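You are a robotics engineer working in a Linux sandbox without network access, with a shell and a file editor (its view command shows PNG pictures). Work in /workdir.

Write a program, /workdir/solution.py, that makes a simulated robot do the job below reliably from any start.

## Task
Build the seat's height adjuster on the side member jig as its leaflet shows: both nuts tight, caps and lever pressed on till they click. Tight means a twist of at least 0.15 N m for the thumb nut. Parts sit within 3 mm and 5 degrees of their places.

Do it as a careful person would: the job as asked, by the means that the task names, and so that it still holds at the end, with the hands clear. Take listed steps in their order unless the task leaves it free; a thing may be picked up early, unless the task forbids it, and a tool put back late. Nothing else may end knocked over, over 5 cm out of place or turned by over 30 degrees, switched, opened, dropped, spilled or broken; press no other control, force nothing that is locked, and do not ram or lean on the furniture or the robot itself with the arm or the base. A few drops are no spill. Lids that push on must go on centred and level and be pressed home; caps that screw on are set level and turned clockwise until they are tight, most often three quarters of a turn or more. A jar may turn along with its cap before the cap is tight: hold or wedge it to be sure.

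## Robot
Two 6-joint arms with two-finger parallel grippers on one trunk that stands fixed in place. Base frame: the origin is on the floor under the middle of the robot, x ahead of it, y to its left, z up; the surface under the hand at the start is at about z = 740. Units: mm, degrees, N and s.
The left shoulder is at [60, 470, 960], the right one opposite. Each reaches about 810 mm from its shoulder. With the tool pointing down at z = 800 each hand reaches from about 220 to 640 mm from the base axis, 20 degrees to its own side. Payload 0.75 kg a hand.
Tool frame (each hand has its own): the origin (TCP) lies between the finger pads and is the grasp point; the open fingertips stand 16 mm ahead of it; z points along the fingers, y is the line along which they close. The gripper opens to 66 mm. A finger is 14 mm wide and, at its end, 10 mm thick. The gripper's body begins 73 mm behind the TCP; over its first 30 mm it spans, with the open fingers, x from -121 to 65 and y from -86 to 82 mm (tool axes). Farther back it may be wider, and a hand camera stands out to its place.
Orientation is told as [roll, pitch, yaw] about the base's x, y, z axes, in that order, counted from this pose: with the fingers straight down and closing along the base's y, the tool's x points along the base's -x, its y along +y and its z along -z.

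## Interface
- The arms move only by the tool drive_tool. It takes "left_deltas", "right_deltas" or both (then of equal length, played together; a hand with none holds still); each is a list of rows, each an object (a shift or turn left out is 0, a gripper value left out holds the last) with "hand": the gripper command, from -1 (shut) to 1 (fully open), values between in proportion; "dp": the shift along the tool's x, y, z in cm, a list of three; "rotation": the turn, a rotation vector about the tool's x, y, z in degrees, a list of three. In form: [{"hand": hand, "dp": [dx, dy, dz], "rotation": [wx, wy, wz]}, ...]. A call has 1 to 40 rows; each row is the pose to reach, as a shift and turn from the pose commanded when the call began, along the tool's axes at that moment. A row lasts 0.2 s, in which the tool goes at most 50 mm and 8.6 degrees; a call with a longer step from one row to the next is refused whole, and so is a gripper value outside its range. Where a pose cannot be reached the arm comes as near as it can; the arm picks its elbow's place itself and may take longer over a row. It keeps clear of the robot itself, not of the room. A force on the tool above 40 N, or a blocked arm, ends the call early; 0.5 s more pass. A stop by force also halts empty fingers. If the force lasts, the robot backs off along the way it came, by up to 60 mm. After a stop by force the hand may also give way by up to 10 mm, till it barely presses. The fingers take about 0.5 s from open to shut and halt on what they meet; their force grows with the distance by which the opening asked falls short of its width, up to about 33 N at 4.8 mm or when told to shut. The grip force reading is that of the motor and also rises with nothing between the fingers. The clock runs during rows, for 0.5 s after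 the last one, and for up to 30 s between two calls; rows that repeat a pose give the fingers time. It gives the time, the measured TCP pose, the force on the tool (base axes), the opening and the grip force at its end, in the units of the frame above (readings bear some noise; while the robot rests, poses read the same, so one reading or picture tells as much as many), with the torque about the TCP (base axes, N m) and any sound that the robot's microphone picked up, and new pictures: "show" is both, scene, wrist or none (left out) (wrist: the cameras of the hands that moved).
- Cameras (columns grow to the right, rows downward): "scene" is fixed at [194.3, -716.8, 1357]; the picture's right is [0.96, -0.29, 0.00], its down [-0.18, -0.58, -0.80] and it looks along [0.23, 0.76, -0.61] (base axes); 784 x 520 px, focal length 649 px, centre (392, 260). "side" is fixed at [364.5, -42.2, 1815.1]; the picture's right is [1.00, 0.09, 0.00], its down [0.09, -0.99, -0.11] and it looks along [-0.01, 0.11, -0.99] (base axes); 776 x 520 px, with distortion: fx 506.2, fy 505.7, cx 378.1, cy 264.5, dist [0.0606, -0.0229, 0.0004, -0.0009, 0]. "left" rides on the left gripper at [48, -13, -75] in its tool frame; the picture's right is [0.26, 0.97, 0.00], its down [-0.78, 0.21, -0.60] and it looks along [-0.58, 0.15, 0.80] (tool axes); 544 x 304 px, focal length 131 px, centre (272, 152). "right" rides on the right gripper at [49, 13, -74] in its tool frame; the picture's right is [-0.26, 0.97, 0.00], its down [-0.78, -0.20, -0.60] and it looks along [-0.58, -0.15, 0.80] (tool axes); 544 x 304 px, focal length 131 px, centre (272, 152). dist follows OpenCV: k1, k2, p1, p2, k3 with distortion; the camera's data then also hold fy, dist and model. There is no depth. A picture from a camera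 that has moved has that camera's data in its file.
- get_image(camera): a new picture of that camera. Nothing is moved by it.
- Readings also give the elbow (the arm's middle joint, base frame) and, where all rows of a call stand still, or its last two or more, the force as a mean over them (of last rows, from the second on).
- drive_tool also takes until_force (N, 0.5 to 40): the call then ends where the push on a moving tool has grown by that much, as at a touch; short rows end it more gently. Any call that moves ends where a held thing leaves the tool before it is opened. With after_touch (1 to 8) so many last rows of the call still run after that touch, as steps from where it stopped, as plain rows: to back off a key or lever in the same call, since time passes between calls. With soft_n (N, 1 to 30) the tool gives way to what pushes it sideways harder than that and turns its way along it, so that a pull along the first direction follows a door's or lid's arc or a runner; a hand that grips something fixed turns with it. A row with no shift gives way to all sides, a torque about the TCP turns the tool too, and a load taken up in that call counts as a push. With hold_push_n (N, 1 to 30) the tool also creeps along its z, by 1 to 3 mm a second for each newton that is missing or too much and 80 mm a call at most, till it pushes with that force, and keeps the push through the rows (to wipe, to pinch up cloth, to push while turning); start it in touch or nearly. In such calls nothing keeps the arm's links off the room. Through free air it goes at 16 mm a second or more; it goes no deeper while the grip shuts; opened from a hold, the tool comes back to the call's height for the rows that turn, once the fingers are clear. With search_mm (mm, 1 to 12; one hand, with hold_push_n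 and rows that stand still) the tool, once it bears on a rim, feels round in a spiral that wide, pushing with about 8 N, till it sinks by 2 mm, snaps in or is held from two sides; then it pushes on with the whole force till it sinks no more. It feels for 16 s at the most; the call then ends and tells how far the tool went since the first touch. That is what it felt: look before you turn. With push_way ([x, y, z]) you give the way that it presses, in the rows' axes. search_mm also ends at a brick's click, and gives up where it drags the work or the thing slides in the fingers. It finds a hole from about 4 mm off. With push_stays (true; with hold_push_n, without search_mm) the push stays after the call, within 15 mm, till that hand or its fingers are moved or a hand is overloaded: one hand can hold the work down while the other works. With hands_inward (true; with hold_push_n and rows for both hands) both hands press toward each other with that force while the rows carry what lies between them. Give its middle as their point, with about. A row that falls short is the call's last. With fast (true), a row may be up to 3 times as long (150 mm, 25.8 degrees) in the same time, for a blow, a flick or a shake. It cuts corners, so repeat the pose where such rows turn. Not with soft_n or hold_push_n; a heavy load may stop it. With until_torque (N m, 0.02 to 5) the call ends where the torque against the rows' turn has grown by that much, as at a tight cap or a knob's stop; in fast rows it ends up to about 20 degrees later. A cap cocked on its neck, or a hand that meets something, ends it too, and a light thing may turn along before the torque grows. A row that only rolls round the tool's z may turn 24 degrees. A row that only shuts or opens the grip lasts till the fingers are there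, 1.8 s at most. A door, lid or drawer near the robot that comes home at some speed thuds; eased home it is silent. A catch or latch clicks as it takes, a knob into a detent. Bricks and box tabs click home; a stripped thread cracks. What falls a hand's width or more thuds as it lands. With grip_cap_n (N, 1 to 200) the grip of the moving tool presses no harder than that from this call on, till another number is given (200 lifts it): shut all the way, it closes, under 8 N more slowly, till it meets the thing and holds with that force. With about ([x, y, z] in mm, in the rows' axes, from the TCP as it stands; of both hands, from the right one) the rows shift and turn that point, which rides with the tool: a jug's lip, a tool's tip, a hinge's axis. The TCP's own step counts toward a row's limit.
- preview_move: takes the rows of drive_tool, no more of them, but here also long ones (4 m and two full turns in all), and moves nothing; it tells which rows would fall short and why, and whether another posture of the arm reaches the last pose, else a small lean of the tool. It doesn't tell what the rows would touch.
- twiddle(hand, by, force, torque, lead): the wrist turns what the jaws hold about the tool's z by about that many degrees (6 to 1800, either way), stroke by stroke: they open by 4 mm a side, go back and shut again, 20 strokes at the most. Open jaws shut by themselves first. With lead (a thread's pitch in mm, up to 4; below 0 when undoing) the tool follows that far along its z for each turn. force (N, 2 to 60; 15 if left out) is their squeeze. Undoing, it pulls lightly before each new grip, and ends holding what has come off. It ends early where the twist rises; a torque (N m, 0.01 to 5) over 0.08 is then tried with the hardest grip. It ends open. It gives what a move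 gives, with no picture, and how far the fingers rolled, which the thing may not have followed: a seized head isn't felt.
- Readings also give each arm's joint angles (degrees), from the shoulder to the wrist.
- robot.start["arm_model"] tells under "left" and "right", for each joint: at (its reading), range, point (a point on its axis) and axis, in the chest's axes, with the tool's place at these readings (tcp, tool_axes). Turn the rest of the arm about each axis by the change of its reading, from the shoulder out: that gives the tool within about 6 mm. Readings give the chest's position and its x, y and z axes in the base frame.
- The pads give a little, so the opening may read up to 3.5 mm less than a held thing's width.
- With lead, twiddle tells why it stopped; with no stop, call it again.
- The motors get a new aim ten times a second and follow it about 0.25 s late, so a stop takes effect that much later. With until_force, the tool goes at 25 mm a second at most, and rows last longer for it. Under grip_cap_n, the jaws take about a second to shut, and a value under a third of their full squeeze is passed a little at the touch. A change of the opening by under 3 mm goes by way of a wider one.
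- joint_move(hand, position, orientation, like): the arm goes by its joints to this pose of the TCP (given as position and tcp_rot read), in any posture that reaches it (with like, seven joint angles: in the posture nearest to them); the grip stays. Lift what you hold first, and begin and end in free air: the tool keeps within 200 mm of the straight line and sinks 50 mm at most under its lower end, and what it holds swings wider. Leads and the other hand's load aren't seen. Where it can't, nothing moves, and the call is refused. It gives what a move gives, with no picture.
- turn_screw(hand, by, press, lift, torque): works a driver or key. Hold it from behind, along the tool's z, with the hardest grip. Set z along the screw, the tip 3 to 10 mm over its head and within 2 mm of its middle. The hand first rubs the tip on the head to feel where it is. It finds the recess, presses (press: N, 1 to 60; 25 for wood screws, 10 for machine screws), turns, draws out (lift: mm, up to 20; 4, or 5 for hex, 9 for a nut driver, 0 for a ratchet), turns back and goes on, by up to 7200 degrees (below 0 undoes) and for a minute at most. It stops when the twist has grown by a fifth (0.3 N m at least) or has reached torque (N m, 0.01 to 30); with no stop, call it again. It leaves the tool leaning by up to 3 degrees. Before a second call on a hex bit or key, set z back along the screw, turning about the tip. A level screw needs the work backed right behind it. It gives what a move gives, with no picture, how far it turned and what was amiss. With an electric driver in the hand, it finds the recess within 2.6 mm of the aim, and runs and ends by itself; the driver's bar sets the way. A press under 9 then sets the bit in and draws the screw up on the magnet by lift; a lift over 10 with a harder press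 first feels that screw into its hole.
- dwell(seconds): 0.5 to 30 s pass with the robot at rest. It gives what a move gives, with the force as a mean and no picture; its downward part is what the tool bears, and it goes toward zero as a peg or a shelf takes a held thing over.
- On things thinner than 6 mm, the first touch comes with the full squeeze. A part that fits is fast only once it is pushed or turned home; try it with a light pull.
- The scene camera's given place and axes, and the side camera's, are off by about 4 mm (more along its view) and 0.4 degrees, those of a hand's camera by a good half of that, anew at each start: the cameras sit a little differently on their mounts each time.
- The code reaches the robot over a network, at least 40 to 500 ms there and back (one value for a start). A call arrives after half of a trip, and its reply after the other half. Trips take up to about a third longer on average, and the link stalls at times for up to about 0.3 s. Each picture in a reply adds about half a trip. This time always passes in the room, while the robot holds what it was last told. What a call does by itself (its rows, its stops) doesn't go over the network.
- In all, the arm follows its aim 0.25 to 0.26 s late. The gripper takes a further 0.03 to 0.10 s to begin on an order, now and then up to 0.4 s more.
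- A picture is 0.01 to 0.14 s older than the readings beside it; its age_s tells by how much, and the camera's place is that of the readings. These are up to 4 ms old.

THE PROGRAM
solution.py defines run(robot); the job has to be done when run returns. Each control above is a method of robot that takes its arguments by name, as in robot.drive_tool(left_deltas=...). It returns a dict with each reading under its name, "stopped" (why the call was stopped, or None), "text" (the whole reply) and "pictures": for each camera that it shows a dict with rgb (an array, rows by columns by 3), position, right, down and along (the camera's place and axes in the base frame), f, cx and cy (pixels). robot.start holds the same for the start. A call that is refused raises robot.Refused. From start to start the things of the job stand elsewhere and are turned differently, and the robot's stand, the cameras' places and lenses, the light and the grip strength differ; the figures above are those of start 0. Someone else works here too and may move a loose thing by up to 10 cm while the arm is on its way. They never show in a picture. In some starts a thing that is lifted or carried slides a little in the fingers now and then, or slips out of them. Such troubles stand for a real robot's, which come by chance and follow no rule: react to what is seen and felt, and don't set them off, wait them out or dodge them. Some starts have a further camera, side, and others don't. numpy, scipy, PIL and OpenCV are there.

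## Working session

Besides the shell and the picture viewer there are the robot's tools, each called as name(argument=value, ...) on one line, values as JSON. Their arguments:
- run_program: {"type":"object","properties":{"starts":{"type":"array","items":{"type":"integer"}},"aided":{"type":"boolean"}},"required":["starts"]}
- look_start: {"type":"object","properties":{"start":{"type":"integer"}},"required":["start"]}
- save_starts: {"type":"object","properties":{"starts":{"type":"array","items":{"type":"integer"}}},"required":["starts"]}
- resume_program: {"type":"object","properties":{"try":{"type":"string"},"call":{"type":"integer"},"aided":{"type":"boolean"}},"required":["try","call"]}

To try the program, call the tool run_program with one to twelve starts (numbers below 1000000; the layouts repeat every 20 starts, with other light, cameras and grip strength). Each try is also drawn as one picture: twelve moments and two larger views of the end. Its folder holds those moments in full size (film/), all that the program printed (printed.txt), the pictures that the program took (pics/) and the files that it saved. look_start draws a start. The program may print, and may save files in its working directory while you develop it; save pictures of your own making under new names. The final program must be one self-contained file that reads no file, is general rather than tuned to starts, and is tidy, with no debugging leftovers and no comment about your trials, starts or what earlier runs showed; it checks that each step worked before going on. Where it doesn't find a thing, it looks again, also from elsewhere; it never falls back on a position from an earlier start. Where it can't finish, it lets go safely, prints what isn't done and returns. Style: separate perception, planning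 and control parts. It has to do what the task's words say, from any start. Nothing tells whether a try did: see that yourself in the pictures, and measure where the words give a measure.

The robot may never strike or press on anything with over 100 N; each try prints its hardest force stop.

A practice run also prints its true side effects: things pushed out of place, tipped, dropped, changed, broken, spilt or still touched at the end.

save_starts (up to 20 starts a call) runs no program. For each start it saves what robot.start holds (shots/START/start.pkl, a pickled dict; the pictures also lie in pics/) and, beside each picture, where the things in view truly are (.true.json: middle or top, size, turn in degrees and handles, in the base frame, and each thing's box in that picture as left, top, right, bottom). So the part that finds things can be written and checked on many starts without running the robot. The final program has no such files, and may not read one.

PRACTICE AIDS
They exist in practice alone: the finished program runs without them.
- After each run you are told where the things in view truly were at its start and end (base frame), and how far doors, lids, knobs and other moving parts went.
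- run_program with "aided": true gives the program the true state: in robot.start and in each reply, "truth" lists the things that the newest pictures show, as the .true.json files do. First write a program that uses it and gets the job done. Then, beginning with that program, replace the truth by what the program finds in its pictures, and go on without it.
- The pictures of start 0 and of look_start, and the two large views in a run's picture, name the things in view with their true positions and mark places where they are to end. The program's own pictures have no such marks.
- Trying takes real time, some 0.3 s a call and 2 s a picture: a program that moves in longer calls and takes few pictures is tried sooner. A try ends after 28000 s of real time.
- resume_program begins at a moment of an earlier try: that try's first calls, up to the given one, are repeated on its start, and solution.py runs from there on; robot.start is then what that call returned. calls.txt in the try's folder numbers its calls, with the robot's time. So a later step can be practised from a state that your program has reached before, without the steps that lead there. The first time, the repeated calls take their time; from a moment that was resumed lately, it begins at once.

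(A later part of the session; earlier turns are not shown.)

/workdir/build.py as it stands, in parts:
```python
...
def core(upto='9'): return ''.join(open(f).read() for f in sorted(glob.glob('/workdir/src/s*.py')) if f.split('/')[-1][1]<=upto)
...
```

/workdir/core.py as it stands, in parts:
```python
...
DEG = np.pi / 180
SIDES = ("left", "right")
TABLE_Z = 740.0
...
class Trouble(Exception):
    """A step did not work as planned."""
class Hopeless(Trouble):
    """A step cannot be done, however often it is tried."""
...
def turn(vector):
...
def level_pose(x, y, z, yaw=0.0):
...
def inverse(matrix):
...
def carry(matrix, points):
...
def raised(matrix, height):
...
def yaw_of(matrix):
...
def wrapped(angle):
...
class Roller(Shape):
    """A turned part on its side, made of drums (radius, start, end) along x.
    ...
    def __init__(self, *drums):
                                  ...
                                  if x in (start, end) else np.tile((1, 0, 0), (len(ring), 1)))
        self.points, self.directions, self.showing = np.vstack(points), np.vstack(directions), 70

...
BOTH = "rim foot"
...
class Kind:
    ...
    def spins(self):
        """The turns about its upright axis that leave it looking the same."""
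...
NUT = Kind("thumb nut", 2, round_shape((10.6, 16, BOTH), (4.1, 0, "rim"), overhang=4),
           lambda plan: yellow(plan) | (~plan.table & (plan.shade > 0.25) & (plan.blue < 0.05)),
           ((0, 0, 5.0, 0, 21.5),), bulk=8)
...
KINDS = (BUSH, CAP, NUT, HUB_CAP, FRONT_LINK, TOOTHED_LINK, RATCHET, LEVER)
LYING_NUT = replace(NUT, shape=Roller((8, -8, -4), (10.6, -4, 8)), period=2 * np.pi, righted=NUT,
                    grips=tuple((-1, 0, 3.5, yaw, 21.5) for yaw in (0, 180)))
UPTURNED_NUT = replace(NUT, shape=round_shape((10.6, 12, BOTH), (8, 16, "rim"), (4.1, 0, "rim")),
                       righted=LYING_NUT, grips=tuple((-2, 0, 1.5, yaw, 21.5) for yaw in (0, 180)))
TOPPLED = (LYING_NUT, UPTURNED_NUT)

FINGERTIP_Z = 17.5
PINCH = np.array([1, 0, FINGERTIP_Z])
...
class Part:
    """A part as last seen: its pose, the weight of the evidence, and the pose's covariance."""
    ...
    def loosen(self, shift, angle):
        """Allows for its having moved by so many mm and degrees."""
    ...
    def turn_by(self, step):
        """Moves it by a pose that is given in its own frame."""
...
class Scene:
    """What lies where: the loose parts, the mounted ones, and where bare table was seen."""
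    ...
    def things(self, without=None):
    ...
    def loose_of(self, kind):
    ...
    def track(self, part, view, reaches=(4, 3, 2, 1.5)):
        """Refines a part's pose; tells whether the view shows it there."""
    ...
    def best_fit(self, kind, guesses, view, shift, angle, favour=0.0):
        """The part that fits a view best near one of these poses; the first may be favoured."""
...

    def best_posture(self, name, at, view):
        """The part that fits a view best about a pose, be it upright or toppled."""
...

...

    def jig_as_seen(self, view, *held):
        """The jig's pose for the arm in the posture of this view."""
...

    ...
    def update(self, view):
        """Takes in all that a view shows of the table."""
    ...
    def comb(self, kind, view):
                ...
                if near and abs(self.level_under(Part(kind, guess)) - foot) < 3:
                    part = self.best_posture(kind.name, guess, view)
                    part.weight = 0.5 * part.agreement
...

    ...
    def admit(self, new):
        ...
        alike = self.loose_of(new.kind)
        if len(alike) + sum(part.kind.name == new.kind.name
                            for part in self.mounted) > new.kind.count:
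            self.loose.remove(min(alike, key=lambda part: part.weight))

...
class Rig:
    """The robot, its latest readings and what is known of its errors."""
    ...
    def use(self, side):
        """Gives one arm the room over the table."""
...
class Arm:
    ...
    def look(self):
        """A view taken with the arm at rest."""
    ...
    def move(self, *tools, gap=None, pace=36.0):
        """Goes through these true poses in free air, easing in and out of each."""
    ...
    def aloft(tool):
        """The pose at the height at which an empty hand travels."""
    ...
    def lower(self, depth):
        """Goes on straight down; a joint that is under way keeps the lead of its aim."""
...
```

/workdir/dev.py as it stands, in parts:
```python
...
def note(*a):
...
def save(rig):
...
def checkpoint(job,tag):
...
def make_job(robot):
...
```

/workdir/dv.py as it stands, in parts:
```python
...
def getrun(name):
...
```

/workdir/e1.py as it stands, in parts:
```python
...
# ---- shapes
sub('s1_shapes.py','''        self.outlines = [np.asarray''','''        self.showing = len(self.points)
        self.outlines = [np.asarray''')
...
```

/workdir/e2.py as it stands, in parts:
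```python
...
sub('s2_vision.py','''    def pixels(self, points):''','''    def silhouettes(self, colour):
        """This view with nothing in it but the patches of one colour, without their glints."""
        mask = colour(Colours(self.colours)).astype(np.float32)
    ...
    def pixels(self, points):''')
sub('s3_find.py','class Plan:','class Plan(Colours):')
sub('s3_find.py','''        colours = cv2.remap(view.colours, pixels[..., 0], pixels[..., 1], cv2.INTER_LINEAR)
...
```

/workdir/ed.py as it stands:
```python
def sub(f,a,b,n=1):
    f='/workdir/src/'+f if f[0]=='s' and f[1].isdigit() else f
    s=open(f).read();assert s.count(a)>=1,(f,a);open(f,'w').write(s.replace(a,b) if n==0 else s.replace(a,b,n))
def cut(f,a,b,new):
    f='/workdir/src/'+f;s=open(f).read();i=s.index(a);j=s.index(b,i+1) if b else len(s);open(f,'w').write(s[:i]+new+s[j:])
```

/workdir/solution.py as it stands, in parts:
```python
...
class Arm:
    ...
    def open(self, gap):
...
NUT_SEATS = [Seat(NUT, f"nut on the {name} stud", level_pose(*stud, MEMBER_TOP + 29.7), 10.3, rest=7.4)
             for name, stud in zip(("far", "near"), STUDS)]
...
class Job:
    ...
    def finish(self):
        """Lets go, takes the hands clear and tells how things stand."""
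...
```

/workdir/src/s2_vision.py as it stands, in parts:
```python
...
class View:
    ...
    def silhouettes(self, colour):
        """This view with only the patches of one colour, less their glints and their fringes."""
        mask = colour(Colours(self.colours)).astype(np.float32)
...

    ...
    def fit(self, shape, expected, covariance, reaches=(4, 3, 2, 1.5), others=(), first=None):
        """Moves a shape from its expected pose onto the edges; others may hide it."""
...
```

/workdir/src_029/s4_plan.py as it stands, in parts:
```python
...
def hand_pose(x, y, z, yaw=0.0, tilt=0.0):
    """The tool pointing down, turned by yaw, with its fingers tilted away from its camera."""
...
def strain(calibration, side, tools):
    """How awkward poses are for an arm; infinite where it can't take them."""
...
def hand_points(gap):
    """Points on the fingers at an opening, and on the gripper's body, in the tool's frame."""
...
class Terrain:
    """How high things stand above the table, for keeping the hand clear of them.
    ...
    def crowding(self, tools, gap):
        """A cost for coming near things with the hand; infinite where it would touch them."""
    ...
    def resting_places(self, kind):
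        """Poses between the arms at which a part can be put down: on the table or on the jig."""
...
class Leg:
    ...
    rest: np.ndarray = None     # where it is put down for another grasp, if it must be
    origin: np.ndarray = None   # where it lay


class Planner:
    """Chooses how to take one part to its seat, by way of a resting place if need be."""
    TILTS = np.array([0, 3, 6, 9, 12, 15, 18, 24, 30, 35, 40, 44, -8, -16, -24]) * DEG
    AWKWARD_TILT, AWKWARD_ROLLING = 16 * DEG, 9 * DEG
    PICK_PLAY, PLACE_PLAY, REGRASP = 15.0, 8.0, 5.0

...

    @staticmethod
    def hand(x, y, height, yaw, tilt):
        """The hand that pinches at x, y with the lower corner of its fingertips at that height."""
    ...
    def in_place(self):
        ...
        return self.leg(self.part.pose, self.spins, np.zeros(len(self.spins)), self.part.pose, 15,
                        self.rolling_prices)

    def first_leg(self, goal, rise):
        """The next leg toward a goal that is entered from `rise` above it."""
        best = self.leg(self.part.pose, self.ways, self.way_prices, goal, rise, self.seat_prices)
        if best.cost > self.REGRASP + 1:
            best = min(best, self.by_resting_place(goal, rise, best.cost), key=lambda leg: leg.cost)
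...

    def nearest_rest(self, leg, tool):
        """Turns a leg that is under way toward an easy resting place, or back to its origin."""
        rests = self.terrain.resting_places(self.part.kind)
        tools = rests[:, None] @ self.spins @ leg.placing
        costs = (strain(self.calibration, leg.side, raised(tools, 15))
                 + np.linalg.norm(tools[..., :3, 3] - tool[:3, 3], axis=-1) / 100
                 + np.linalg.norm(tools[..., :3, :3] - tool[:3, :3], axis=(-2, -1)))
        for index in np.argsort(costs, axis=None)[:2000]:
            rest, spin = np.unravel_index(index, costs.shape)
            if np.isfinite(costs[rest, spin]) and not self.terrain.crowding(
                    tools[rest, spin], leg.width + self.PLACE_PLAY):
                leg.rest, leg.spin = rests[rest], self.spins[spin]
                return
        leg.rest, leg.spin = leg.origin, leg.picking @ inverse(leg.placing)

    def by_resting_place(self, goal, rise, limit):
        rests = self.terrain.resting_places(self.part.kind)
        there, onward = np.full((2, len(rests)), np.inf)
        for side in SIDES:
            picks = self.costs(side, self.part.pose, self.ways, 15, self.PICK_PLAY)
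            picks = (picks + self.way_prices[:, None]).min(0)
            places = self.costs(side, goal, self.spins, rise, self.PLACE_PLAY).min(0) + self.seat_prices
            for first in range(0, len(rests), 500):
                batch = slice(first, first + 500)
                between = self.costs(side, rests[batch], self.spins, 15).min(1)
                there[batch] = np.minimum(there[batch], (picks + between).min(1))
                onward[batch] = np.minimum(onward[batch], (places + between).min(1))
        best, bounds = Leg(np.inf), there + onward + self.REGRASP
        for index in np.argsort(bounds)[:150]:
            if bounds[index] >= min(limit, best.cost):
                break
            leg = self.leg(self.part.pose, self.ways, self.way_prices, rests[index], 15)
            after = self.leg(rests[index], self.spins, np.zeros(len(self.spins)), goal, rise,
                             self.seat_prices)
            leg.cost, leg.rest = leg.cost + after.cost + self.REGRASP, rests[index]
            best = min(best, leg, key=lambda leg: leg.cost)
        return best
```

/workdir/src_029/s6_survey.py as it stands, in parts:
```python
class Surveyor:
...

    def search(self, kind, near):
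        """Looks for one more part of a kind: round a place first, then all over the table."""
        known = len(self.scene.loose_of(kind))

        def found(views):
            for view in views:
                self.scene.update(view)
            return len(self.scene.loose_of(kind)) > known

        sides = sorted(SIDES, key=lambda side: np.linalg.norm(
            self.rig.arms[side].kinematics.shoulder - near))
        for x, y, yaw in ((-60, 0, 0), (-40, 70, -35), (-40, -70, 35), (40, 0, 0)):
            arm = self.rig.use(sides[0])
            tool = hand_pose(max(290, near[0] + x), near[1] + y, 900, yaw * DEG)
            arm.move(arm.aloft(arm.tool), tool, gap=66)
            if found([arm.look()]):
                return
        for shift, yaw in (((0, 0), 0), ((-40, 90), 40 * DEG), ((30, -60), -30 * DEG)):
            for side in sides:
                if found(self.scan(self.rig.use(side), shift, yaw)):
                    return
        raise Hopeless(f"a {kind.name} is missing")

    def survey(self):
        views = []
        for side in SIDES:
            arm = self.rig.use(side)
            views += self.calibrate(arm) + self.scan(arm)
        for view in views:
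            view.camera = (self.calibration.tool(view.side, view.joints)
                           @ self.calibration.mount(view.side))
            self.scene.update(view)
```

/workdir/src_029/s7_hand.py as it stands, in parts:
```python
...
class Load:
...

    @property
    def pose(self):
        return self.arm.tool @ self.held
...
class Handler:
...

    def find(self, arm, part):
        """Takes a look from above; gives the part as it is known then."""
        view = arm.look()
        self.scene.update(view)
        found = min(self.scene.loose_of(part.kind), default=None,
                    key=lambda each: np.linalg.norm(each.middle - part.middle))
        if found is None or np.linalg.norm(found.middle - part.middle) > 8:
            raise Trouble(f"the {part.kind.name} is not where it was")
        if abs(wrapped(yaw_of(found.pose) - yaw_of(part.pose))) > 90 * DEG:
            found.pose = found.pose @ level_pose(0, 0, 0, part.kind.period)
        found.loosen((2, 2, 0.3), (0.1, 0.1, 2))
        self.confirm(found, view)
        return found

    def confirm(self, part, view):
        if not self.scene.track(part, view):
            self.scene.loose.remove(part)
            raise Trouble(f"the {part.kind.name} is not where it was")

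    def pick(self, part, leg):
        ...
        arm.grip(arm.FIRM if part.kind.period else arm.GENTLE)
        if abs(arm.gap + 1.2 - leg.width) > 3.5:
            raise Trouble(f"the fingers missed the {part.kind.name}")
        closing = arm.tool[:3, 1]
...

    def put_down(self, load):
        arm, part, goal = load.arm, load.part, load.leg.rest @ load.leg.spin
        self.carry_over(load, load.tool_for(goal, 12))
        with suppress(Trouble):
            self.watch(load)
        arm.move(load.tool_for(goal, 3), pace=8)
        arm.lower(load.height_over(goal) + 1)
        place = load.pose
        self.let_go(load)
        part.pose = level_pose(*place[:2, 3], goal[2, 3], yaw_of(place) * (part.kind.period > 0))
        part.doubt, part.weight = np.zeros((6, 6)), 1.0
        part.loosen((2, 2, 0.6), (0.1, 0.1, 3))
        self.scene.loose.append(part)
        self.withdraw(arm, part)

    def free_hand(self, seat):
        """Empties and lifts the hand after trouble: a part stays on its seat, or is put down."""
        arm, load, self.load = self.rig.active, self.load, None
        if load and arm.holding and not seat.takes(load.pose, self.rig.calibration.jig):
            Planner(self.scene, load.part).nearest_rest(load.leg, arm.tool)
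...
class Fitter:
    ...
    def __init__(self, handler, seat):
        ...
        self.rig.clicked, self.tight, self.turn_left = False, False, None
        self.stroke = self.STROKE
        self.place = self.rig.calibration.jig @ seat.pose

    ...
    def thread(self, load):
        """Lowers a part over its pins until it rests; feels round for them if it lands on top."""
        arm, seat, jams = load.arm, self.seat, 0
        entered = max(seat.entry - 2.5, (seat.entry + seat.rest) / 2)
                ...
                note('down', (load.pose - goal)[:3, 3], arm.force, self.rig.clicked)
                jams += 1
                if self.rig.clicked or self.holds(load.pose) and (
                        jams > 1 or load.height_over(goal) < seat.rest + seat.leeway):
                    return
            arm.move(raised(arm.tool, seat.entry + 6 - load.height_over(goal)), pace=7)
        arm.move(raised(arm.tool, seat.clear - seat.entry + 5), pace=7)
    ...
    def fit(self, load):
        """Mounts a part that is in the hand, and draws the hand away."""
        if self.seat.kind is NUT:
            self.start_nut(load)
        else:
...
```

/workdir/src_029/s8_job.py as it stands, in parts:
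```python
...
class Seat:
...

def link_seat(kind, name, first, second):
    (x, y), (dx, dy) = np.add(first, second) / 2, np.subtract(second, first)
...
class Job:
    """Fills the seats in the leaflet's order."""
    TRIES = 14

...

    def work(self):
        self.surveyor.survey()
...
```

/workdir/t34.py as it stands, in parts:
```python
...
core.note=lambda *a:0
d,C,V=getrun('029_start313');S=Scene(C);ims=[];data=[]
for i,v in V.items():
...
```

View /workdir/v/a.png

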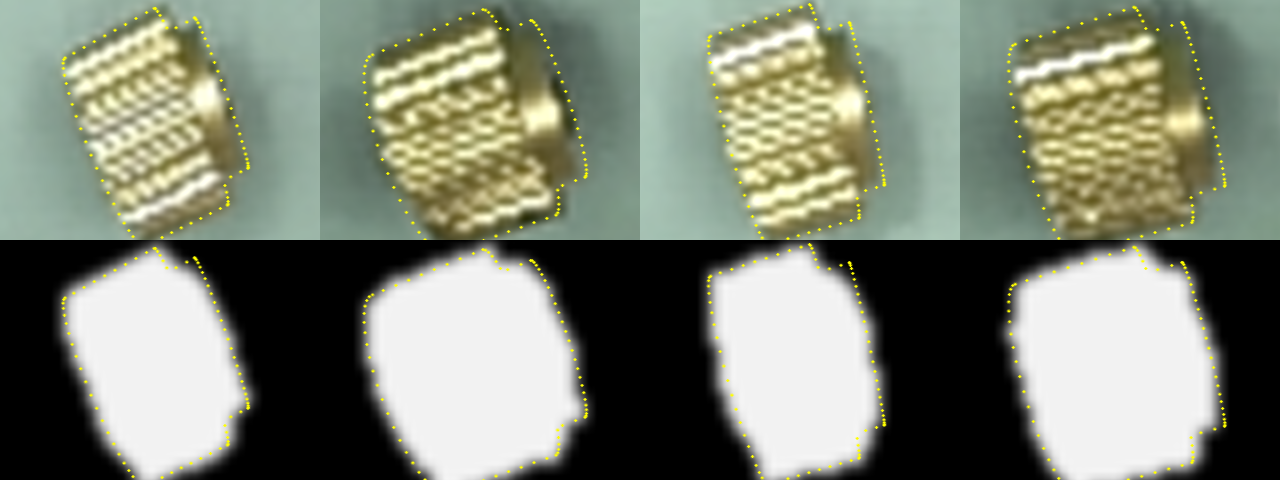

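```bash
cd /workdir; cat > t35.py <<'E'
from dv import *
import core,time
core.note=lambda *a:0
d,C,V=getrun('029_start313');S=Scene(C);ims=[];data=[]
k=replace(LYING_NUT,shape=Roller((7.5,-7.8,-4.2),(10.6,-4.2,7.7)))
for i,v in V.items():
    if i<410 or not v.e.get('parts') or KINDS[v.e['parts'][-1][0]] is not NUT or v.gap<30: continue
    at=v.camera@v.e['parts'][-1][1];at=level_pose(*at[:2,3],TABLE_Z);w=v.silhouettes(NUT.colour);res=[]
    for yaw in range(0,360,30):
        p=S.best_fit(k,[at@level_pose(0,0,0,yaw*DEG)],w,(3,3,.4),(.1,.1,10));a=p.agreement
        p.loosen((.5,.5,.3),(.1,.1,1));b,_,p.pose,_=p.fit(v,[],(2,1.5))
        res.append((a,b,yaw_of(p.pose)/DEG))
    res=np.array(res);good=abs(res[:,2]+55)<15;flip=abs(res[:,2]-125)<15;f=lambda m:res[m][res[m,:2].sum(1).argmax(),:2] if m.any() else None
    print(i,'good',f(good),'flip',f(flip),'other',f(~good&~flip),'up',S.best_fit(NUT,[at],v,(3,3,.4),.1).agreement.round(2))
E
python3 t35.py; sed -i '/mask = cv2.morphologyEx(mask, cv2.MORPH_CLOSE, np.ones((3, 3)))/d' src/s2_vision.py; python3 t35.py
```

```text
416 good [0.45 0.65] flip [0.43 0.65] other [0.6  0.76] up 0.96
418 good [0.43 0.57] flip [0.49 0.57] other [0.74 0.84] up 0.98
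434 good [0.87 0.85] flip [0.55 0.8 ] other [0.42 0.75] up 0.77
436 good [0.92 0.83] flip [0.64 0.72] other [0.55 0.71] up 0.65
445 good [0.79 0.98] flip [0.63 0.78] other [0.51 0.72] up 0.71
447 good [0.78 0.84] flip [0.55 0.88] other [0.63 0.68] up 0.58
454 good [0.87 0.95] flip [0.63 0.83] other [0.58 0.65] up 0.7
456 good [0.67 0.89] flip [0.45 0.65] other [0.55 0.63] up 0.65
465 good [0.75 0.93] flip [0.57 0.83] other [0.55 0.66] up 0.63
467 good [0.81 0.82] flip [0.56 0.73] other [0.59 0.6 ] up 0.51
476 good [0.77 0.92] flip [0.54 0.8 ] other [0.52 0.82] up 0.7
479 good [0.54 0.6 ] flip [0.59 0.65] other [0.62 0.65] up 0.64
488 good [0.79 0.95] flip [0.56 0.83] other [0.52 0.67] up 0.63
490 good [0.76 0.87] flip [0.6  0.82] other [0.53 0.65] up 0.62
416 good [0.45 0.65] flip [0.43 0.65] other [0.6  0.76] up 0.96
418 good [0.48 0.58] flip [0.41 0.56] other [0.75 0.83] up 0.98
434 good [0.87 0.86] flip [0.59 0.8 ] other [0.42 0.78] up 0.77
436 good [0.95 0.83] flip [0.65 0.7 ] other [0.62 0.65] up 0.65
445 good [0.79 0.96] flip [0.61 0.84] other [0.56 0.7 ] up 0.71
447 good [0.28 0.58] flip [0.35 0.55] other [0.53 0.68] up 0.58
454 good [0.85 0.96] flip [0.67 0.84] other [0.65 0.66] up 0.7
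456 good [0.7  0.88] flip [0.49 0.64] other [0.54 0.61] up 0.65
465 good [0.74 0.94] flip [0.55 0.85] other [0.63 0.71] up 0.63
467 good [0.83 0.81] flip [0.36 0.53] other [0.55 0.64] up 0.51
476 good [0.8  0.92] flip [0.62 0.83] other [0.58 0.7 ] up 0.7
479 good [0.7  0.82] flip [0.59 0.66] other [0.64 0.65] up 0.64
488 good [0.79 0.95] flip [0.61 0.8 ] other [0.64 0.73] up 0.63
490 good [0.76 0.89] flip [0.61 0.86] other [0.53 0.68] up 0.62
```

```bash
cd /workdir; cat > e3.py <<'E'
from ed import *
sub('s1_shapes.py','Roller((8, -8, -4), (10.6, -4, 8)), period=2 * np.pi, righted=NUT,\n                    grips','Roller((7.5, -7.8, -4.2), (10.6, -4.2, 7.7)), period=2 * np.pi,\n                    righted=NUT, grips')
sub('s1_shapes.py','(10.6, 12, BOTH), (8, 16, "rim")','(10.6, 12, BOTH), (7.5, 16, "rim")')
sub('s1_shapes.py','TOPPLED = (LYING_NUT, UPTURNED_NUT)\n','')
sub('s1_shapes.py','self.showing = np.vstack(points), np.vstack(directions), 70','self.showing = np.vstack(points), np.vstack(directions), 90')
sub('s2_vision.py','less their glints and their fringes."""','without their glints."""')
cut('s3_find.py','    def best_posture(','    def jig_as_seen(','''    def best_posture(self, kind, at, view):
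        """The part that fits a view best about a pose; a nut may have toppled."""
        doubt = (3, 3, 0.4), (0.1, 0.1, 10)
        if kind.name != NUT.name:
            return self.best_fit(kind, [at], view, *doubt)
        parts = [self.best_fit(each, [at], view, *doubt) for each in (NUT, UPTURNED_NUT)]
        silhouettes = view.silhouettes(NUT.colour)
        for spin in NUT.spins[::2]:
            parts.append(part := self.best_fit(LYING_NUT, [at @ spin], silhouettes, *doubt))
            part.loosen((0.5, 0.5, 0.3), (0.1, 0.1, 1))
            agreement, _, part.pose, part.doubt = part.fit(view, self.things(), (2, 1.5))
            part.agreement = (part.agreement + agreement) / 2
        note('   postures', parts[0].agreement, parts[1].agreement, max(part.agreement for part in parts[2:]))
        return max(parts, key=lambda part: part.agreement + 0.03 * (part.kind is NUT))

    def refit(self, part, view):
        """Takes a loose part's pose afresh from a view; gives the part, or None if it isn't there."""
        self.loose.remove(part)
        part.loosen((2, 2, 0.3), (0.1, 0.1, 2))
        there = self.track(part, view)
        if part.kind.name == NUT.name and (part.agreement < 0.88 or part.kind.righted):
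            if (best := self.best_posture(NUT, part.pose, view)).agreement > 0.72:
                part, there = best, True
        if not there:
            return None
        self.loose.append(part)
        return part

''')
sub('s3_find.py','self.best_posture(kind.name, guess, view)','self.best_posture(kind, guess, view)')
sub('s3_find.py','''        if len(alike) + sum(part.kind.name == new.kind.name
                            for part in self.mounted) > new.kind.count:''','''        mounted = sum(part.kind.name == new.kind.name for part in self.mounted)
        if len(alike) + mounted > new.kind.count:''')
E
python3 e3.py
cat > t36.py <<'E'
from dv import *
import core,glob,os
core.note=lambda *a:0
for n in sorted(glob.glob('runs/02[459]*')):
    if not os.path.exists(n+'/log.pkl'): continue
    d,C,V=getrun(n[5:]);S=Scene(C);out=[]
    for i,v in V.items():
        if not v.e.get('parts') or KINDS[v.e['parts'][-1][0]] is not NUT or v.gap<60: continue
        at=v.camera@v.e['parts'][-1][1];at=level_pose(*at[:3,3]);L=[];core.note=lambda *a:L.append(a[1:])
        p=S.best_posture(NUT,at,v);out.append('%s%d:%.0f/%.0f/%.0f'%(''if p.kind is NUT else '!',at[2,3]-740,*np.array(L[0])*100))
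    print(n[5:],*out)
E
python3 t36.py
```

```text
024_start300 0:96/70/69 26:89/66/68 0:98/75/68
024_start302 0:93/66/58 26:88/63/65 0:96/64/67
024_start303 0:89/66/62 0:84/70/62
024_start314 0:90/58/64 0:91/66/67
024_start315 0:96/68/69 0:100/80/69
024_start318 0:94/67/69 0:100/70/72 56:90/65/74
025_start302 0:89/63/60 26:93/75/69 0:96/63/60
025_start314 0:98/66/67 0:94/65/62
025_start315
025_start318 0:98/72/65 0:96/65/73 54:66/63/57
025_start321
025_start324 0:98/68/56 0:93/68/58
025_start326 0:91/58/59 26:85/58/60
025_start327 0:95/66/71 0:99/68/65 26:76/48/55
025_start331
025_start336 0:89/64/55 0:99/72/64 63:94/63/58 62:94/59/55 61:93/59/60 61:94/62/55 61:94/62/56
029_start305 0:94/72/59 0:100/80/62 26:93/61/60 0:100/68/68
029_start308 0:100/74/62 26:85/62/58 0:99/67/65
029_start309 0:98/66/64 0:99/71/65
029_start310 0:95/71/72 0:98/70/62
029_start312 0:95/71/68 0:96/73/58
029_start313 0:94/68/69 26:81/57/53 0:96/61/68 !0:77/68/86 !0:70/73/89 !0:67/75/92 !0:66/55/85 !-1:68/77/85 !-1:65/67/87
029_start315
029_start317 0:94/70/60 0:91/81/65
029_start319 0:95/67/63 0:95/68/61
029_start321 0:95/65/76 0:99/66/71 25:84/59/61
029_start331 0:98/71/77 0:94/64/66 26:93/70/63
029_start336 0:90/59/59 62:95/57/60 0:99/78/67
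```

```bash
cd /workdir; cat > e4.py <<'E'
from ed import *
sub('s4_plan.py','''    origin: np.ndarray = None   # where it lay
''','''    origin: np.ndarray = None   # where it lay
    becomes: Kind = None        # for a toppled part: how it will lie
    tip: np.ndarray = field(default_factory=pose)   # and how it is tipped up for that
''')
cut('s4_plan.py','    TILTS = np.array','    @staticmethod\n    def hand(','''    TILTS = np.array([0, 3, 6, 9, 12, 15, 18, 24, 30, 35, 40, 44, -8, -16, -24, -31]) * DEG
    AWKWARD_TILT, AWKWARD_ROLLING = 16 * DEG, 9 * DEG
    PICK_PLAY, PLACE_PLAY = 15.0, 8.0
    REGRASP, MAKESHIFT = 5.0, 10.0

    def __init__(self, scene, part, grips=None, failures=0):
        """After failures the prices are shuffled, so that other grasps get their turn."""
        self.calibration, self.part, self.terrain = scene.calibration, part, Terrain(scene, part)
        kind = part.kind
        grasps = [(*grip, tilt, grip in kind.makeshifts)
                  for grip in grips or kind.grips + kind.makeshifts for tilt in self.TILTS]
        x, y, heights, yaws, self.widths, tilts, makeshift = np.transpose(grasps)
        self.hands = np.array([self.hand(*grasp) for grasp in zip(x, y, heights, yaws * DEG, tilts)])
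        self.prices = ((tilts / self.AWKWARD_TILT) ** 2 + 0.1 * heights - 0.4 * heights * -makeshift
                       + 0.04 * np.hypot(x - kind.balance[0], y - kind.balance[1])
                       + np.random.default_rng(failures).random(len(grasps)) * max(0, failures - 1))
        rolling = (tilts / self.AWKWARD_ROLLING) ** 2 * (kind is NUT)
        self.staying_prices = rolling + self.MAKESHIFT * makeshift
        self.seat_prices = np.minimum(rolling, self.REGRASP) + self.MAKESHIFT * makeshift
        self.drop = max(0, 1 - heights.min())
        self.spins = self.ways = kind.spins
        self.way_prices = np.zeros(len(self.spins))
        if kind.period and not kind.righted and part.pose[2, 3] > TABLE_Z + 5:
            rolls = np.array([0, 4, -4, 8, -8, 12, -12])
            self.ways = np.array([pose(axes=turn((roll * DEG, 0, 0))) for roll in rolls])
            self.way_prices = abs(rolls) * 0.5

''')
sub('s4_plan.py','0.1 * heights - 0.4 * heights * -makeshift','(0.1 + 0.4 * makeshift) * heights')
sub('s4_plan.py','self.rolling_prices)','self.staying_prices)')
cut('s4_plan.py','    def nearest_rest(','    def by_resting_place(','''    def nearest_rest(self, leg, tool):
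        """Ends a leg at an easy resting place near a pose of the tool, else at its origin.

        A part that is to lie on its side is laid so that the hand can right it from there.
        """
        kind = leg.becomes or self.part.kind
        rests = self.terrain.resting_places(kind)
        if self.part.kind.righted:
            rests = rests[rests[:, 2, 3] == TABLE_Z]
        hands = [raised(leg.tip @ leg.placing, self.drop)]
        if kind.righted:
            hands.append(self.hand(*kind.grips[0][:3], np.pi, self.TILTS.max()))
        tools = rests[:, None, None] @ kind.spins[:, None] @ np.array(hands)
        costs = (strain(self.calibration, leg.side, raised(tools, 15)).sum(-1)
                 + np.linalg.norm(tools[..., 0, :3, 3] - tool[:3, 3], axis=-1) / 100
                 + np.linalg.norm(tools[..., 0, :3, :3] - tool[:3, :3], axis=(-2, -1)))
        for index in np.argsort(costs, axis=None)[:3000]:
            rest, spin = np.unravel_index(index, costs.shape)
            if np.isfinite(costs[rest, spin]) and not np.any(self.terrain.crowding(
                    tools[rest, spin], leg.width + self.PLACE_PLAY)):
                leg.rest, leg.spin = rests[rest], kind.spins[spin]
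                return
        leg.rest, leg.spin = leg.origin, leg.picking @ inverse(leg.placing)

    def righting(self):
        """The leg that tips a toppled part up by most of a quarter turn.

        The hand leans one way to grip it and the other way to set it down. Where it cannot lean
        far enough, the part is only laid better.
        """
        kind, legs = self.part.kind, []
        leans = np.arctan2(-self.hands[:, 0, 2], -self.hands[:, 2, 2])
        angles = leans + np.where(self.hands[:, 0, 0] > 0, -self.TILTS.min(), self.TILTS.max())
        enough = angles > 60 * DEG
        for side in SIDES:
            picks = self.costs(side, self.part.pose, self.ways, 15, self.PICK_PLAY)
            picks += np.where(enough, (np.pi / 2 - angles) / (2 * DEG), 25)
            way, best = np.unravel_index(picks.argmin(), picks.shape)
            leg = Leg(picks[way, best], side, self.widths[best], self.ways[way] @ self.hands[best],
                      self.hands[best])
            if enough[best]:
                middle = kind.righted.shape.top / 2 + 7.5 * np.cos(angles[best])
                leg.tip = (pose((0, 0, middle), turn((0, -angles[best], 0)))
                           @ pose((0, 0, -kind.shape.top / 2)))
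                leg.becomes = kind.righted
            self.nearest_rest(leg, self.part.pose @ leg.picking)
            legs += [leg] * (leg.rest is not None)
        return min(legs, key=lambda leg: leg.cost, default=Leg(np.inf))

''')
sub('s4_plan.py','''        best, bounds = Leg(np.inf), there + onward + self.REGRASP
''','''        detours = self.REGRASP + np.linalg.norm(rests[:, :3, 3] - self.part.middle, axis=1) / 400
        best, bounds = Leg(np.inf), there + onward + detours
''')
sub('s4_plan.py','''self.way_prices, rests[index], 15)''','''self.way_prices,
                           raised(rests[index], self.drop), 15)''')
sub('s4_plan.py','after.cost + self.REGRASP, rests','after.cost + detours[index], rests')
# ---- handler
cut('s7_hand.py','    def find(self','    def confirm(','''    def find(self, arm, part):
        """Takes a look from above; gives the part as it is known then."""
        view, kind, before = arm.look(), part.kind, part.pose
        self.scene.update(view)
        part = min(self.scene.loose_of(kind), default=None,
                   key=lambda each: np.linalg.norm((each.pose - before)[:3, 3]))
        if part is None or np.linalg.norm((part.pose - before)[:3, 3]) > 8:
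            raise Trouble(f"the {kind.name} is not where it was")
        if (part := self.scene.refit(part, view)) is None:
            raise Trouble(f"the {kind.name} is not where it was")
        turned = wrapped(yaw_of(part.pose) - yaw_of(before))
        if kind.period:
            part.turn_by(level_pose(0, 0, 0, -kind.period * round(turned / kind.period)))
        if part.kind is not kind or (kind.period and part.pose[:3, 0] @ before[:3, 0] < 0.95):
            raise Trouble(f"the {kind.name} does not lie as it seemed to")
        return part

''')
sub('s7_hand.py','''        if abs(arm.gap + 1.2 - leg.width) > 3.5:
''','''        if arm.gap > leg.width + 1:
            arm.grip()
        if abs(arm.gap + 1.2 - leg.width) > 3.5:
''')
cut('s7_hand.py','    def put_down(','    def free_hand(','''    def put_down(self, load):
        """Sets the load on its resting place, or lets it go just above if the fingers reach lower."""
        arm, part, leg = load.arm, load.part, load.leg
        goal = leg.rest @ leg.spin @ leg.tip
        tips = carry(load.tool_for(goal), hand_points(arm.gap)[0])[:, 2].min()
        goal = raised(goal, max(0, leg.rest[2, 3] + 1 - tips))
        self.carry_over(load, load.tool_for(goal, 12))
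        with suppress(Trouble):
            self.watch(load)
        arm.move(load.tool_for(goal, 3), pace=8)
        arm.lower(load.height_over(goal) + 1)
        place, kind = load.pose @ inverse(leg.tip), leg.becomes or part.kind
        self.let_go(load)
        part = Part(kind, level_pose(*place[:2, 3], leg.rest[2, 3], yaw_of(place) * (kind.period > 0)))
        part.loosen((2, 2, 0.6), (0.1, 0.1, 3))
        self.scene.loose.append(part)
        self.withdraw(arm, part)

''')
sub('s7_hand.py','not seat.takes(load.pose, self.rig.calibration.jig):','not seat.takes(load.pose, self.rig.calibration.jig, play=9):')
sub('s7_hand.py','''                jams += 1
                if self.rig.clicked or self.holds(load.pose) and (
                        jams > 1 or load.height_over(goal) < seat.rest + seat.leeway):
                    return
''','''                down = load.height_over(goal) < seat.rest + 4
                if self.rig.clicked or not seat.pressed or jammed or down and self.holds(load.pose):
                    return
                jammed = True
''')
sub('s7_hand.py','arm, seat, jams = load.arm, self.seat, 0','arm, seat, jammed = load.arm, self.seat, False')
sub('s7_hand.py','''        self.stroke = self.STROKE
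''','''        self.stroke, self.visited = self.STROKE, False
''')
sub('s7_hand.py','''        if self.seat.kind is NUT:
            self.start_nut''','''        self.visited = True
        if self.seat.kind is NUT:
            self.start_nut''')
cut('s8_job.py','    @property\n    def leeway','def link_seat','''    def takes(self, at, jig, play=3.5):
        """Whether a part with this pose is on the seat's pins."""
        misses = carry(at, self.kind.holes) - carry(jig @ self.pose, self.kind.holes)[:, None]
        return ((np.linalg.norm(misses[..., :2], axis=2) < play)
                & (misses[..., 2] < self.clear)).any(0).all()


''')
cut('s8_job.py','    TRIES = 14','    def work(','''    TRIES = 24

    def __init__(self, robot):
        self.rig = Rig(robot)
        self.scene = Scene(self.rig.calibration)
        self.surveyor = Surveyor(self.rig, self.scene)
        self.handler = Handler(self.rig, self.scene)
        self.to_do = list(SEATS)
        self.last_seen, self.failures = np.array([400, 0, TABLE_Z]), 0

    def lacks(self, kind):
        return len(self.scene.loose_of(kind)) < sum(seat.kind is kind for seat in self.to_do)

    def choose(self, seat):
        """The part that is easiest to take to a seat, and the first leg of its way."""
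        jig, options = self.rig.calibration.jig, []
        for part in self.scene.loose_of(seat.kind):
            planner = Planner(self.scene, part, failures=self.failures)
            if part.kind.righted:
                options.append((part, planner.righting()))
            elif seat.takes(part.pose, jig):
                options = [(part, planner.in_place())]
                break
            else:
                options.append((part, planner.first_leg(jig @ seat.pose, seat.clear + 5)))
        part, leg = min(options, key=lambda option: option[1].cost)
        if np.isinf(leg.cost):
            raise Trouble(f"no grasp takes the {seat.name} to its place")
        note(seat.name, leg.side, 'cost', leg.cost, 'tilt', np.arccos(-leg.picking[2, 2]) / DEG, leg.rest is not None, part.middle, 'w', leg.width, leg.becomes is not None)
        return part, leg

    def attempt(self, fitter):
        """One pick and place; tells whether the seat is filled after it."""
        seat = fitter.seat
        if self.lacks(seat.kind):
            self.surveyor.search(seat.kind, self.last_seen)
        part, leg = self.choose(seat)
        self.last_seen = part.middle
        load = self.handler.pick(part, leg)
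        if leg.rest is not None:
            self.handler.put_down(load)
            return False
        fitter.fit(load)
        return fitter.settle(trusted=True)

    def recover(self, fitter):
        """Frees the hand after trouble; tells whether the seat is filled all the same."""
        if self.handler.load:
            self.last_seen = carry(self.rig.active.tool, PINCH)
        self.handler.free_hand(fitter.seat)
        return fitter.visited and self.lacks(fitter.seat.kind) and fitter.settle(trusted=False)

    def mount(self, seat):
        fitter = Fitter(self.handler, seat)
        step, self.failures = self.attempt, 0
        for _ in range(self.TRIES):
            try:
                if step(fitter):
                    return
                step = self.attempt
            except Hopeless:
                raise
            except Trouble as trouble:
                print(f"{seat.name}: {trouble}")
                note('TROUBLE', trouble, self.rig.reply['t'])
                step, self.failures = self.recover, self.failures + 1
        raise Trouble(f"the {seat.name} was given up")

''')
cut('s6_survey.py','    def search(','    def survey(','''    def search(self, kind, near):
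        """Looks for one more part of a kind: round a place first, then all over the table."""
        known = len(self.scene.loose_of(kind))

        def found(views, *readers):
            for reader in readers:
                for view in views:
                    reader(view)
                if len(self.scene.loose_of(kind)) > known:
                    return True
            return False

        def comb(view):
            self.scene.comb(kind, view)

        views, sides = [], sorted(SIDES, key=lambda side: np.linalg.norm(
            self.rig.arms[side].kinematics.shoulder - near))
        for x, y, yaw in ((-60, 0, 0), (-40, 70, -35), (-40, -70, 35), (40, 0, 0), (110, 0, 0)):
            arm = self.rig.use(sides[0])
            tool = hand_pose(np.clip(near[0] + x, 290, 560), near[1] + y, 870, yaw * DEG)
            arm.move(arm.aloft(arm.tool), tool, gap=66)
            views.append(arm.look())
            if found(views[-1:], self.scene.update):
                return
        if found(views, comb):
            return
        for shift, yaw in (((0, 0), 0), ((-40, 90), 40 * DEG), ((30, -60), -30 * DEG)):
            for side in sides:
                if found(self.scan(self.rig.use(side), shift, yaw), self.scene.update, comb):
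                    return
        raise Hopeless(f"a {kind.name} is missing")

''')
E
python3 e4.py; (python3 t10.py 3 4 9 10 12 14 > t10a.out 2>&1 &) ; python3 t10.py 15 16 17 18 19 2; cat t10a.out
```

```text
15 14 pi:l30 pi:l0 to:l24mr18 fr:l16 re:l30 re:l0 re:l24 re:l0 ra:r24 th:r18 th:r9 he:r0tl12 hu:r18 q5 35 8s
16 11 pi:l30 pi:l0 to:l18mr24 fr:l3 re:l30 re:l0 re:l24 re:l0 ra:r12tr16 th:l15 th:r9 he:r24 hu:r18 q5 38 12s
17 -139 pi:r24 pi:l15 to:r17/12 fr:l24 re:r24 re:l18 re:l3mr0 re:l12 ra:r3 th:r3 th:r0 he:r0 hu:r8 q5 39 8s
18 5 pi:l30 pi:l0 to:l24mr18 fr:l9 re:r12 re:l0 re:r9 re:l0 ra:r18 th:r15 th:r30 he:r24 hu:r15 q5 36 8s
19 -36 pi:l0mr0 pi:l0 to:l24mr6 fr:l12 re:l8mr0 re:l0 re:l30 re:l0 ra:r9 th:r6 th:r3 he:r8 hu:r3 q5 41 8s
2 59 pi:l15 pi:l16 to:l9mr15 fr:l0 re:r6 re:l0 re:l12 re:l0 ra:r31 th:r0ml6 th:r12 he:r30 hu:r18 q5 43 12s
3 -35 pi:l0tr0 pi:l3 to:l30mr12 fr:l15 re:l0tr0 re:l3 re:l0tr0 re:l0 ra:r12 th:r9 th:r3 he:r18 hu:r9 q5 35 8s
4 -187 pi:r0 pi:l30 to:r14/12 fr:l31tr0 re:r12 re:l30 re:r18 re:l24 ra:r3 th:r0 th:r0 he:r0 hu:r0 q5 34 7s
9 -131 pi:r8 pi:l15 to:r14/12 fr:l24 re:r8 re:l15 re:l3mr0 re:l9 ra:r0 th:r0 th:r8 he:r0 hu:r0 q5 39 7s
10 -39 pi:l0mr0 pi:l0 to:l24mr6 fr:l9 re:l0mr0 re:l0 re:l30 re:l0 ra:r9 th:r6 th:r0 he:r12 hu:r3 q5 42 9s
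12 -140 pi:r8 pi:l15 to:l30mr8 fr:l9 re:r12 re:r9 re:r24 re:l9 ra:r3 th:r3 th:r0 he:r0 hu:r8 q5 40 6s
14 15 pi:l31 pi:l3 to:l24mr18 fr:l16 re:r6 re:l0 re:l24 re:l0 ra:r30tr18 th:l24 th:r9 he:r0tl12 hu:r18 q5 41 13s
```

```bash
cd /workdir; python3 - <<'E'
from ed import *
sub('s4_plan.py',', -24, -31]) * DEG\n',', -24]) * DEG\n    FARTHEST_BACK = -31 * DEG\n')
sub('s4_plan.py','''        grasps = [(*grip, tilt, grip in kind.makeshifts)
                  for grip in grips or kind.grips + kind.makeshifts for tilt in self.TILTS]''','''        tilts = np.r_[self.TILTS, self.FARTHEST_BACK] if kind.righted else self.TILTS
        grasps = [(*grip, tilt, grip in kind.makeshifts)
                  for grip in grips or kind.grips + kind.makeshifts for tilt in tilts]''')
sub('s4_plan.py','-self.TILTS.min(), self.TILTS.max())','-self.FARTHEST_BACK, self.TILTS.max())')
E
cat > x12.py <<'E'
def topple(job,part,kind,rng):
    part.kind=kind
    if kind.period: part.pose=part.pose@level_pose(0,0,0,np.pi)
    P=Planner(job.scene,part);leg=P.righting();note('TOPPLE',leg.cost,leg.becomes is not None)
    if leg.becomes is LYING_NUT:
        rests=P.terrain.resting_places(LYING_NUT);rests=rests[rests[:,2,3]==TABLE_Z];T=rests@leg.tip@leg.placing
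        ok=np.isfinite(strain(job.rig.calibration,leg.side,T))&(np.linalg.norm(rests[:,:3,3]-part.middle,axis=1)<200)&(P.terrain.crowding(T,30)==0)
        leg.rest=rests[rng.choice(np.flatnonzero(ok))]
    H=job.handler;H.find=lambda arm,p:p;H.confirm=lambda p,v:0
    if kind.period: H.watch=lambda l:0
    H.put_down(H.pick(part,leg));del H.find,H.confirm
    if kind.period: del H.watch
    return job.scene.loose[-1]
def rescue(job,near):
    job.last_seen=near;n=0;known=list(job.scene.loose_of(NUT))
    for _ in range(8):
        try:
            if job.lacks(NUT): job.surveyor.search(NUT,job.last_seen)
            part=min(job.scene.loose_of(NUT),key=lambda p:np.linalg.norm(p.middle-job.last_seen));job.last_seen=part.middle
            note('PART',['up','lying','upturned'][[NUT,LYING_NUT,UPTURNED_NUT].index(part.kind)],part.middle,yaw_of(part.pose)/DEG,part.agreement)
            P=Planner(job.scene,part);leg=P.righting() if part.kind.righted else P.in_place()
            note('LEG',leg.side,leg.cost,np.arccos(-leg.picking[2,2])/DEG,leg.becomes is not None,None if leg.rest is None else leg.rest[:3,3])
            if not part.kind.righted: leg.rest=part.pose
            kind=part.kind;job.handler.put_down(job.handler.pick(part,leg));job.last_seen=job.scene.loose[-1].middle
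            if kind is NUT: note('RESCUED',job.rig.reply['t']);return job.scene.loose[-1]
        except Hopeless: raise
        except Trouble as t: note('TROUBLE',t);job.handler.free_hand(NUT_SEATS[0])
    raise Trouble('not rescued')
def run(robot):
    job=make_job(robot);S=job.scene
    try:
        job.surveyor.survey();rng=np.random.default_rng(int(robot.start['left_position'][0]*10));checkpoint(job,0)
        A=replace(NUT,righted=LYING_NUT,grips=UPTURNED_NUT.grips);B=replace(LYING_NUT,righted=UPTURNED_NUT)
        a,b=S.loose_of(NUT)
        p=topple(job,a,A,rng);S.loose.remove(p);rescue(job,p.middle+(20,20,0))
        b=max(S.loose_of(NUT),key=lambda q:-np.linalg.norm(q.middle-b.middle))
        p=topple(job,b,A,rng)
        if rng.random()<.5:
            p.pose=p.pose@level_pose(0,0,0,np.pi);p=topple(job,p,B,rng)
        S.loose.remove(p);p=rescue(job,p.middle+(-20,20,0))
        P=Planner(S,p);leg=P.in_place();leg.rest=job.rig.calibration.jig@level_pose(*[(-37,rng.uniform(-60,60),10),(30,rng.uniform(-50,30),26)][rng.integers(2)])
        l2=P.leg(p.pose,P.ways,P.way_prices,leg.rest,15);l2.rest=leg.rest;note('ONJIG',l2.cost,leg.rest[:3,3])
        if np.isfinite(l2.cost):
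            job.handler.put_down(job.handler.pick(p,l2));p=S.loose.pop();rescue(job,p.middle+(-30,20,0))
    except Trouble as t: note('GAVE UP',t)
    finally: save(job.rig)
    job.to_do=[];job.finish()
E
python3 build.py dev.py x12.py; python3 -c "import ast;ast.parse(open('solution.py').read())"
```

```text
(no output)
```

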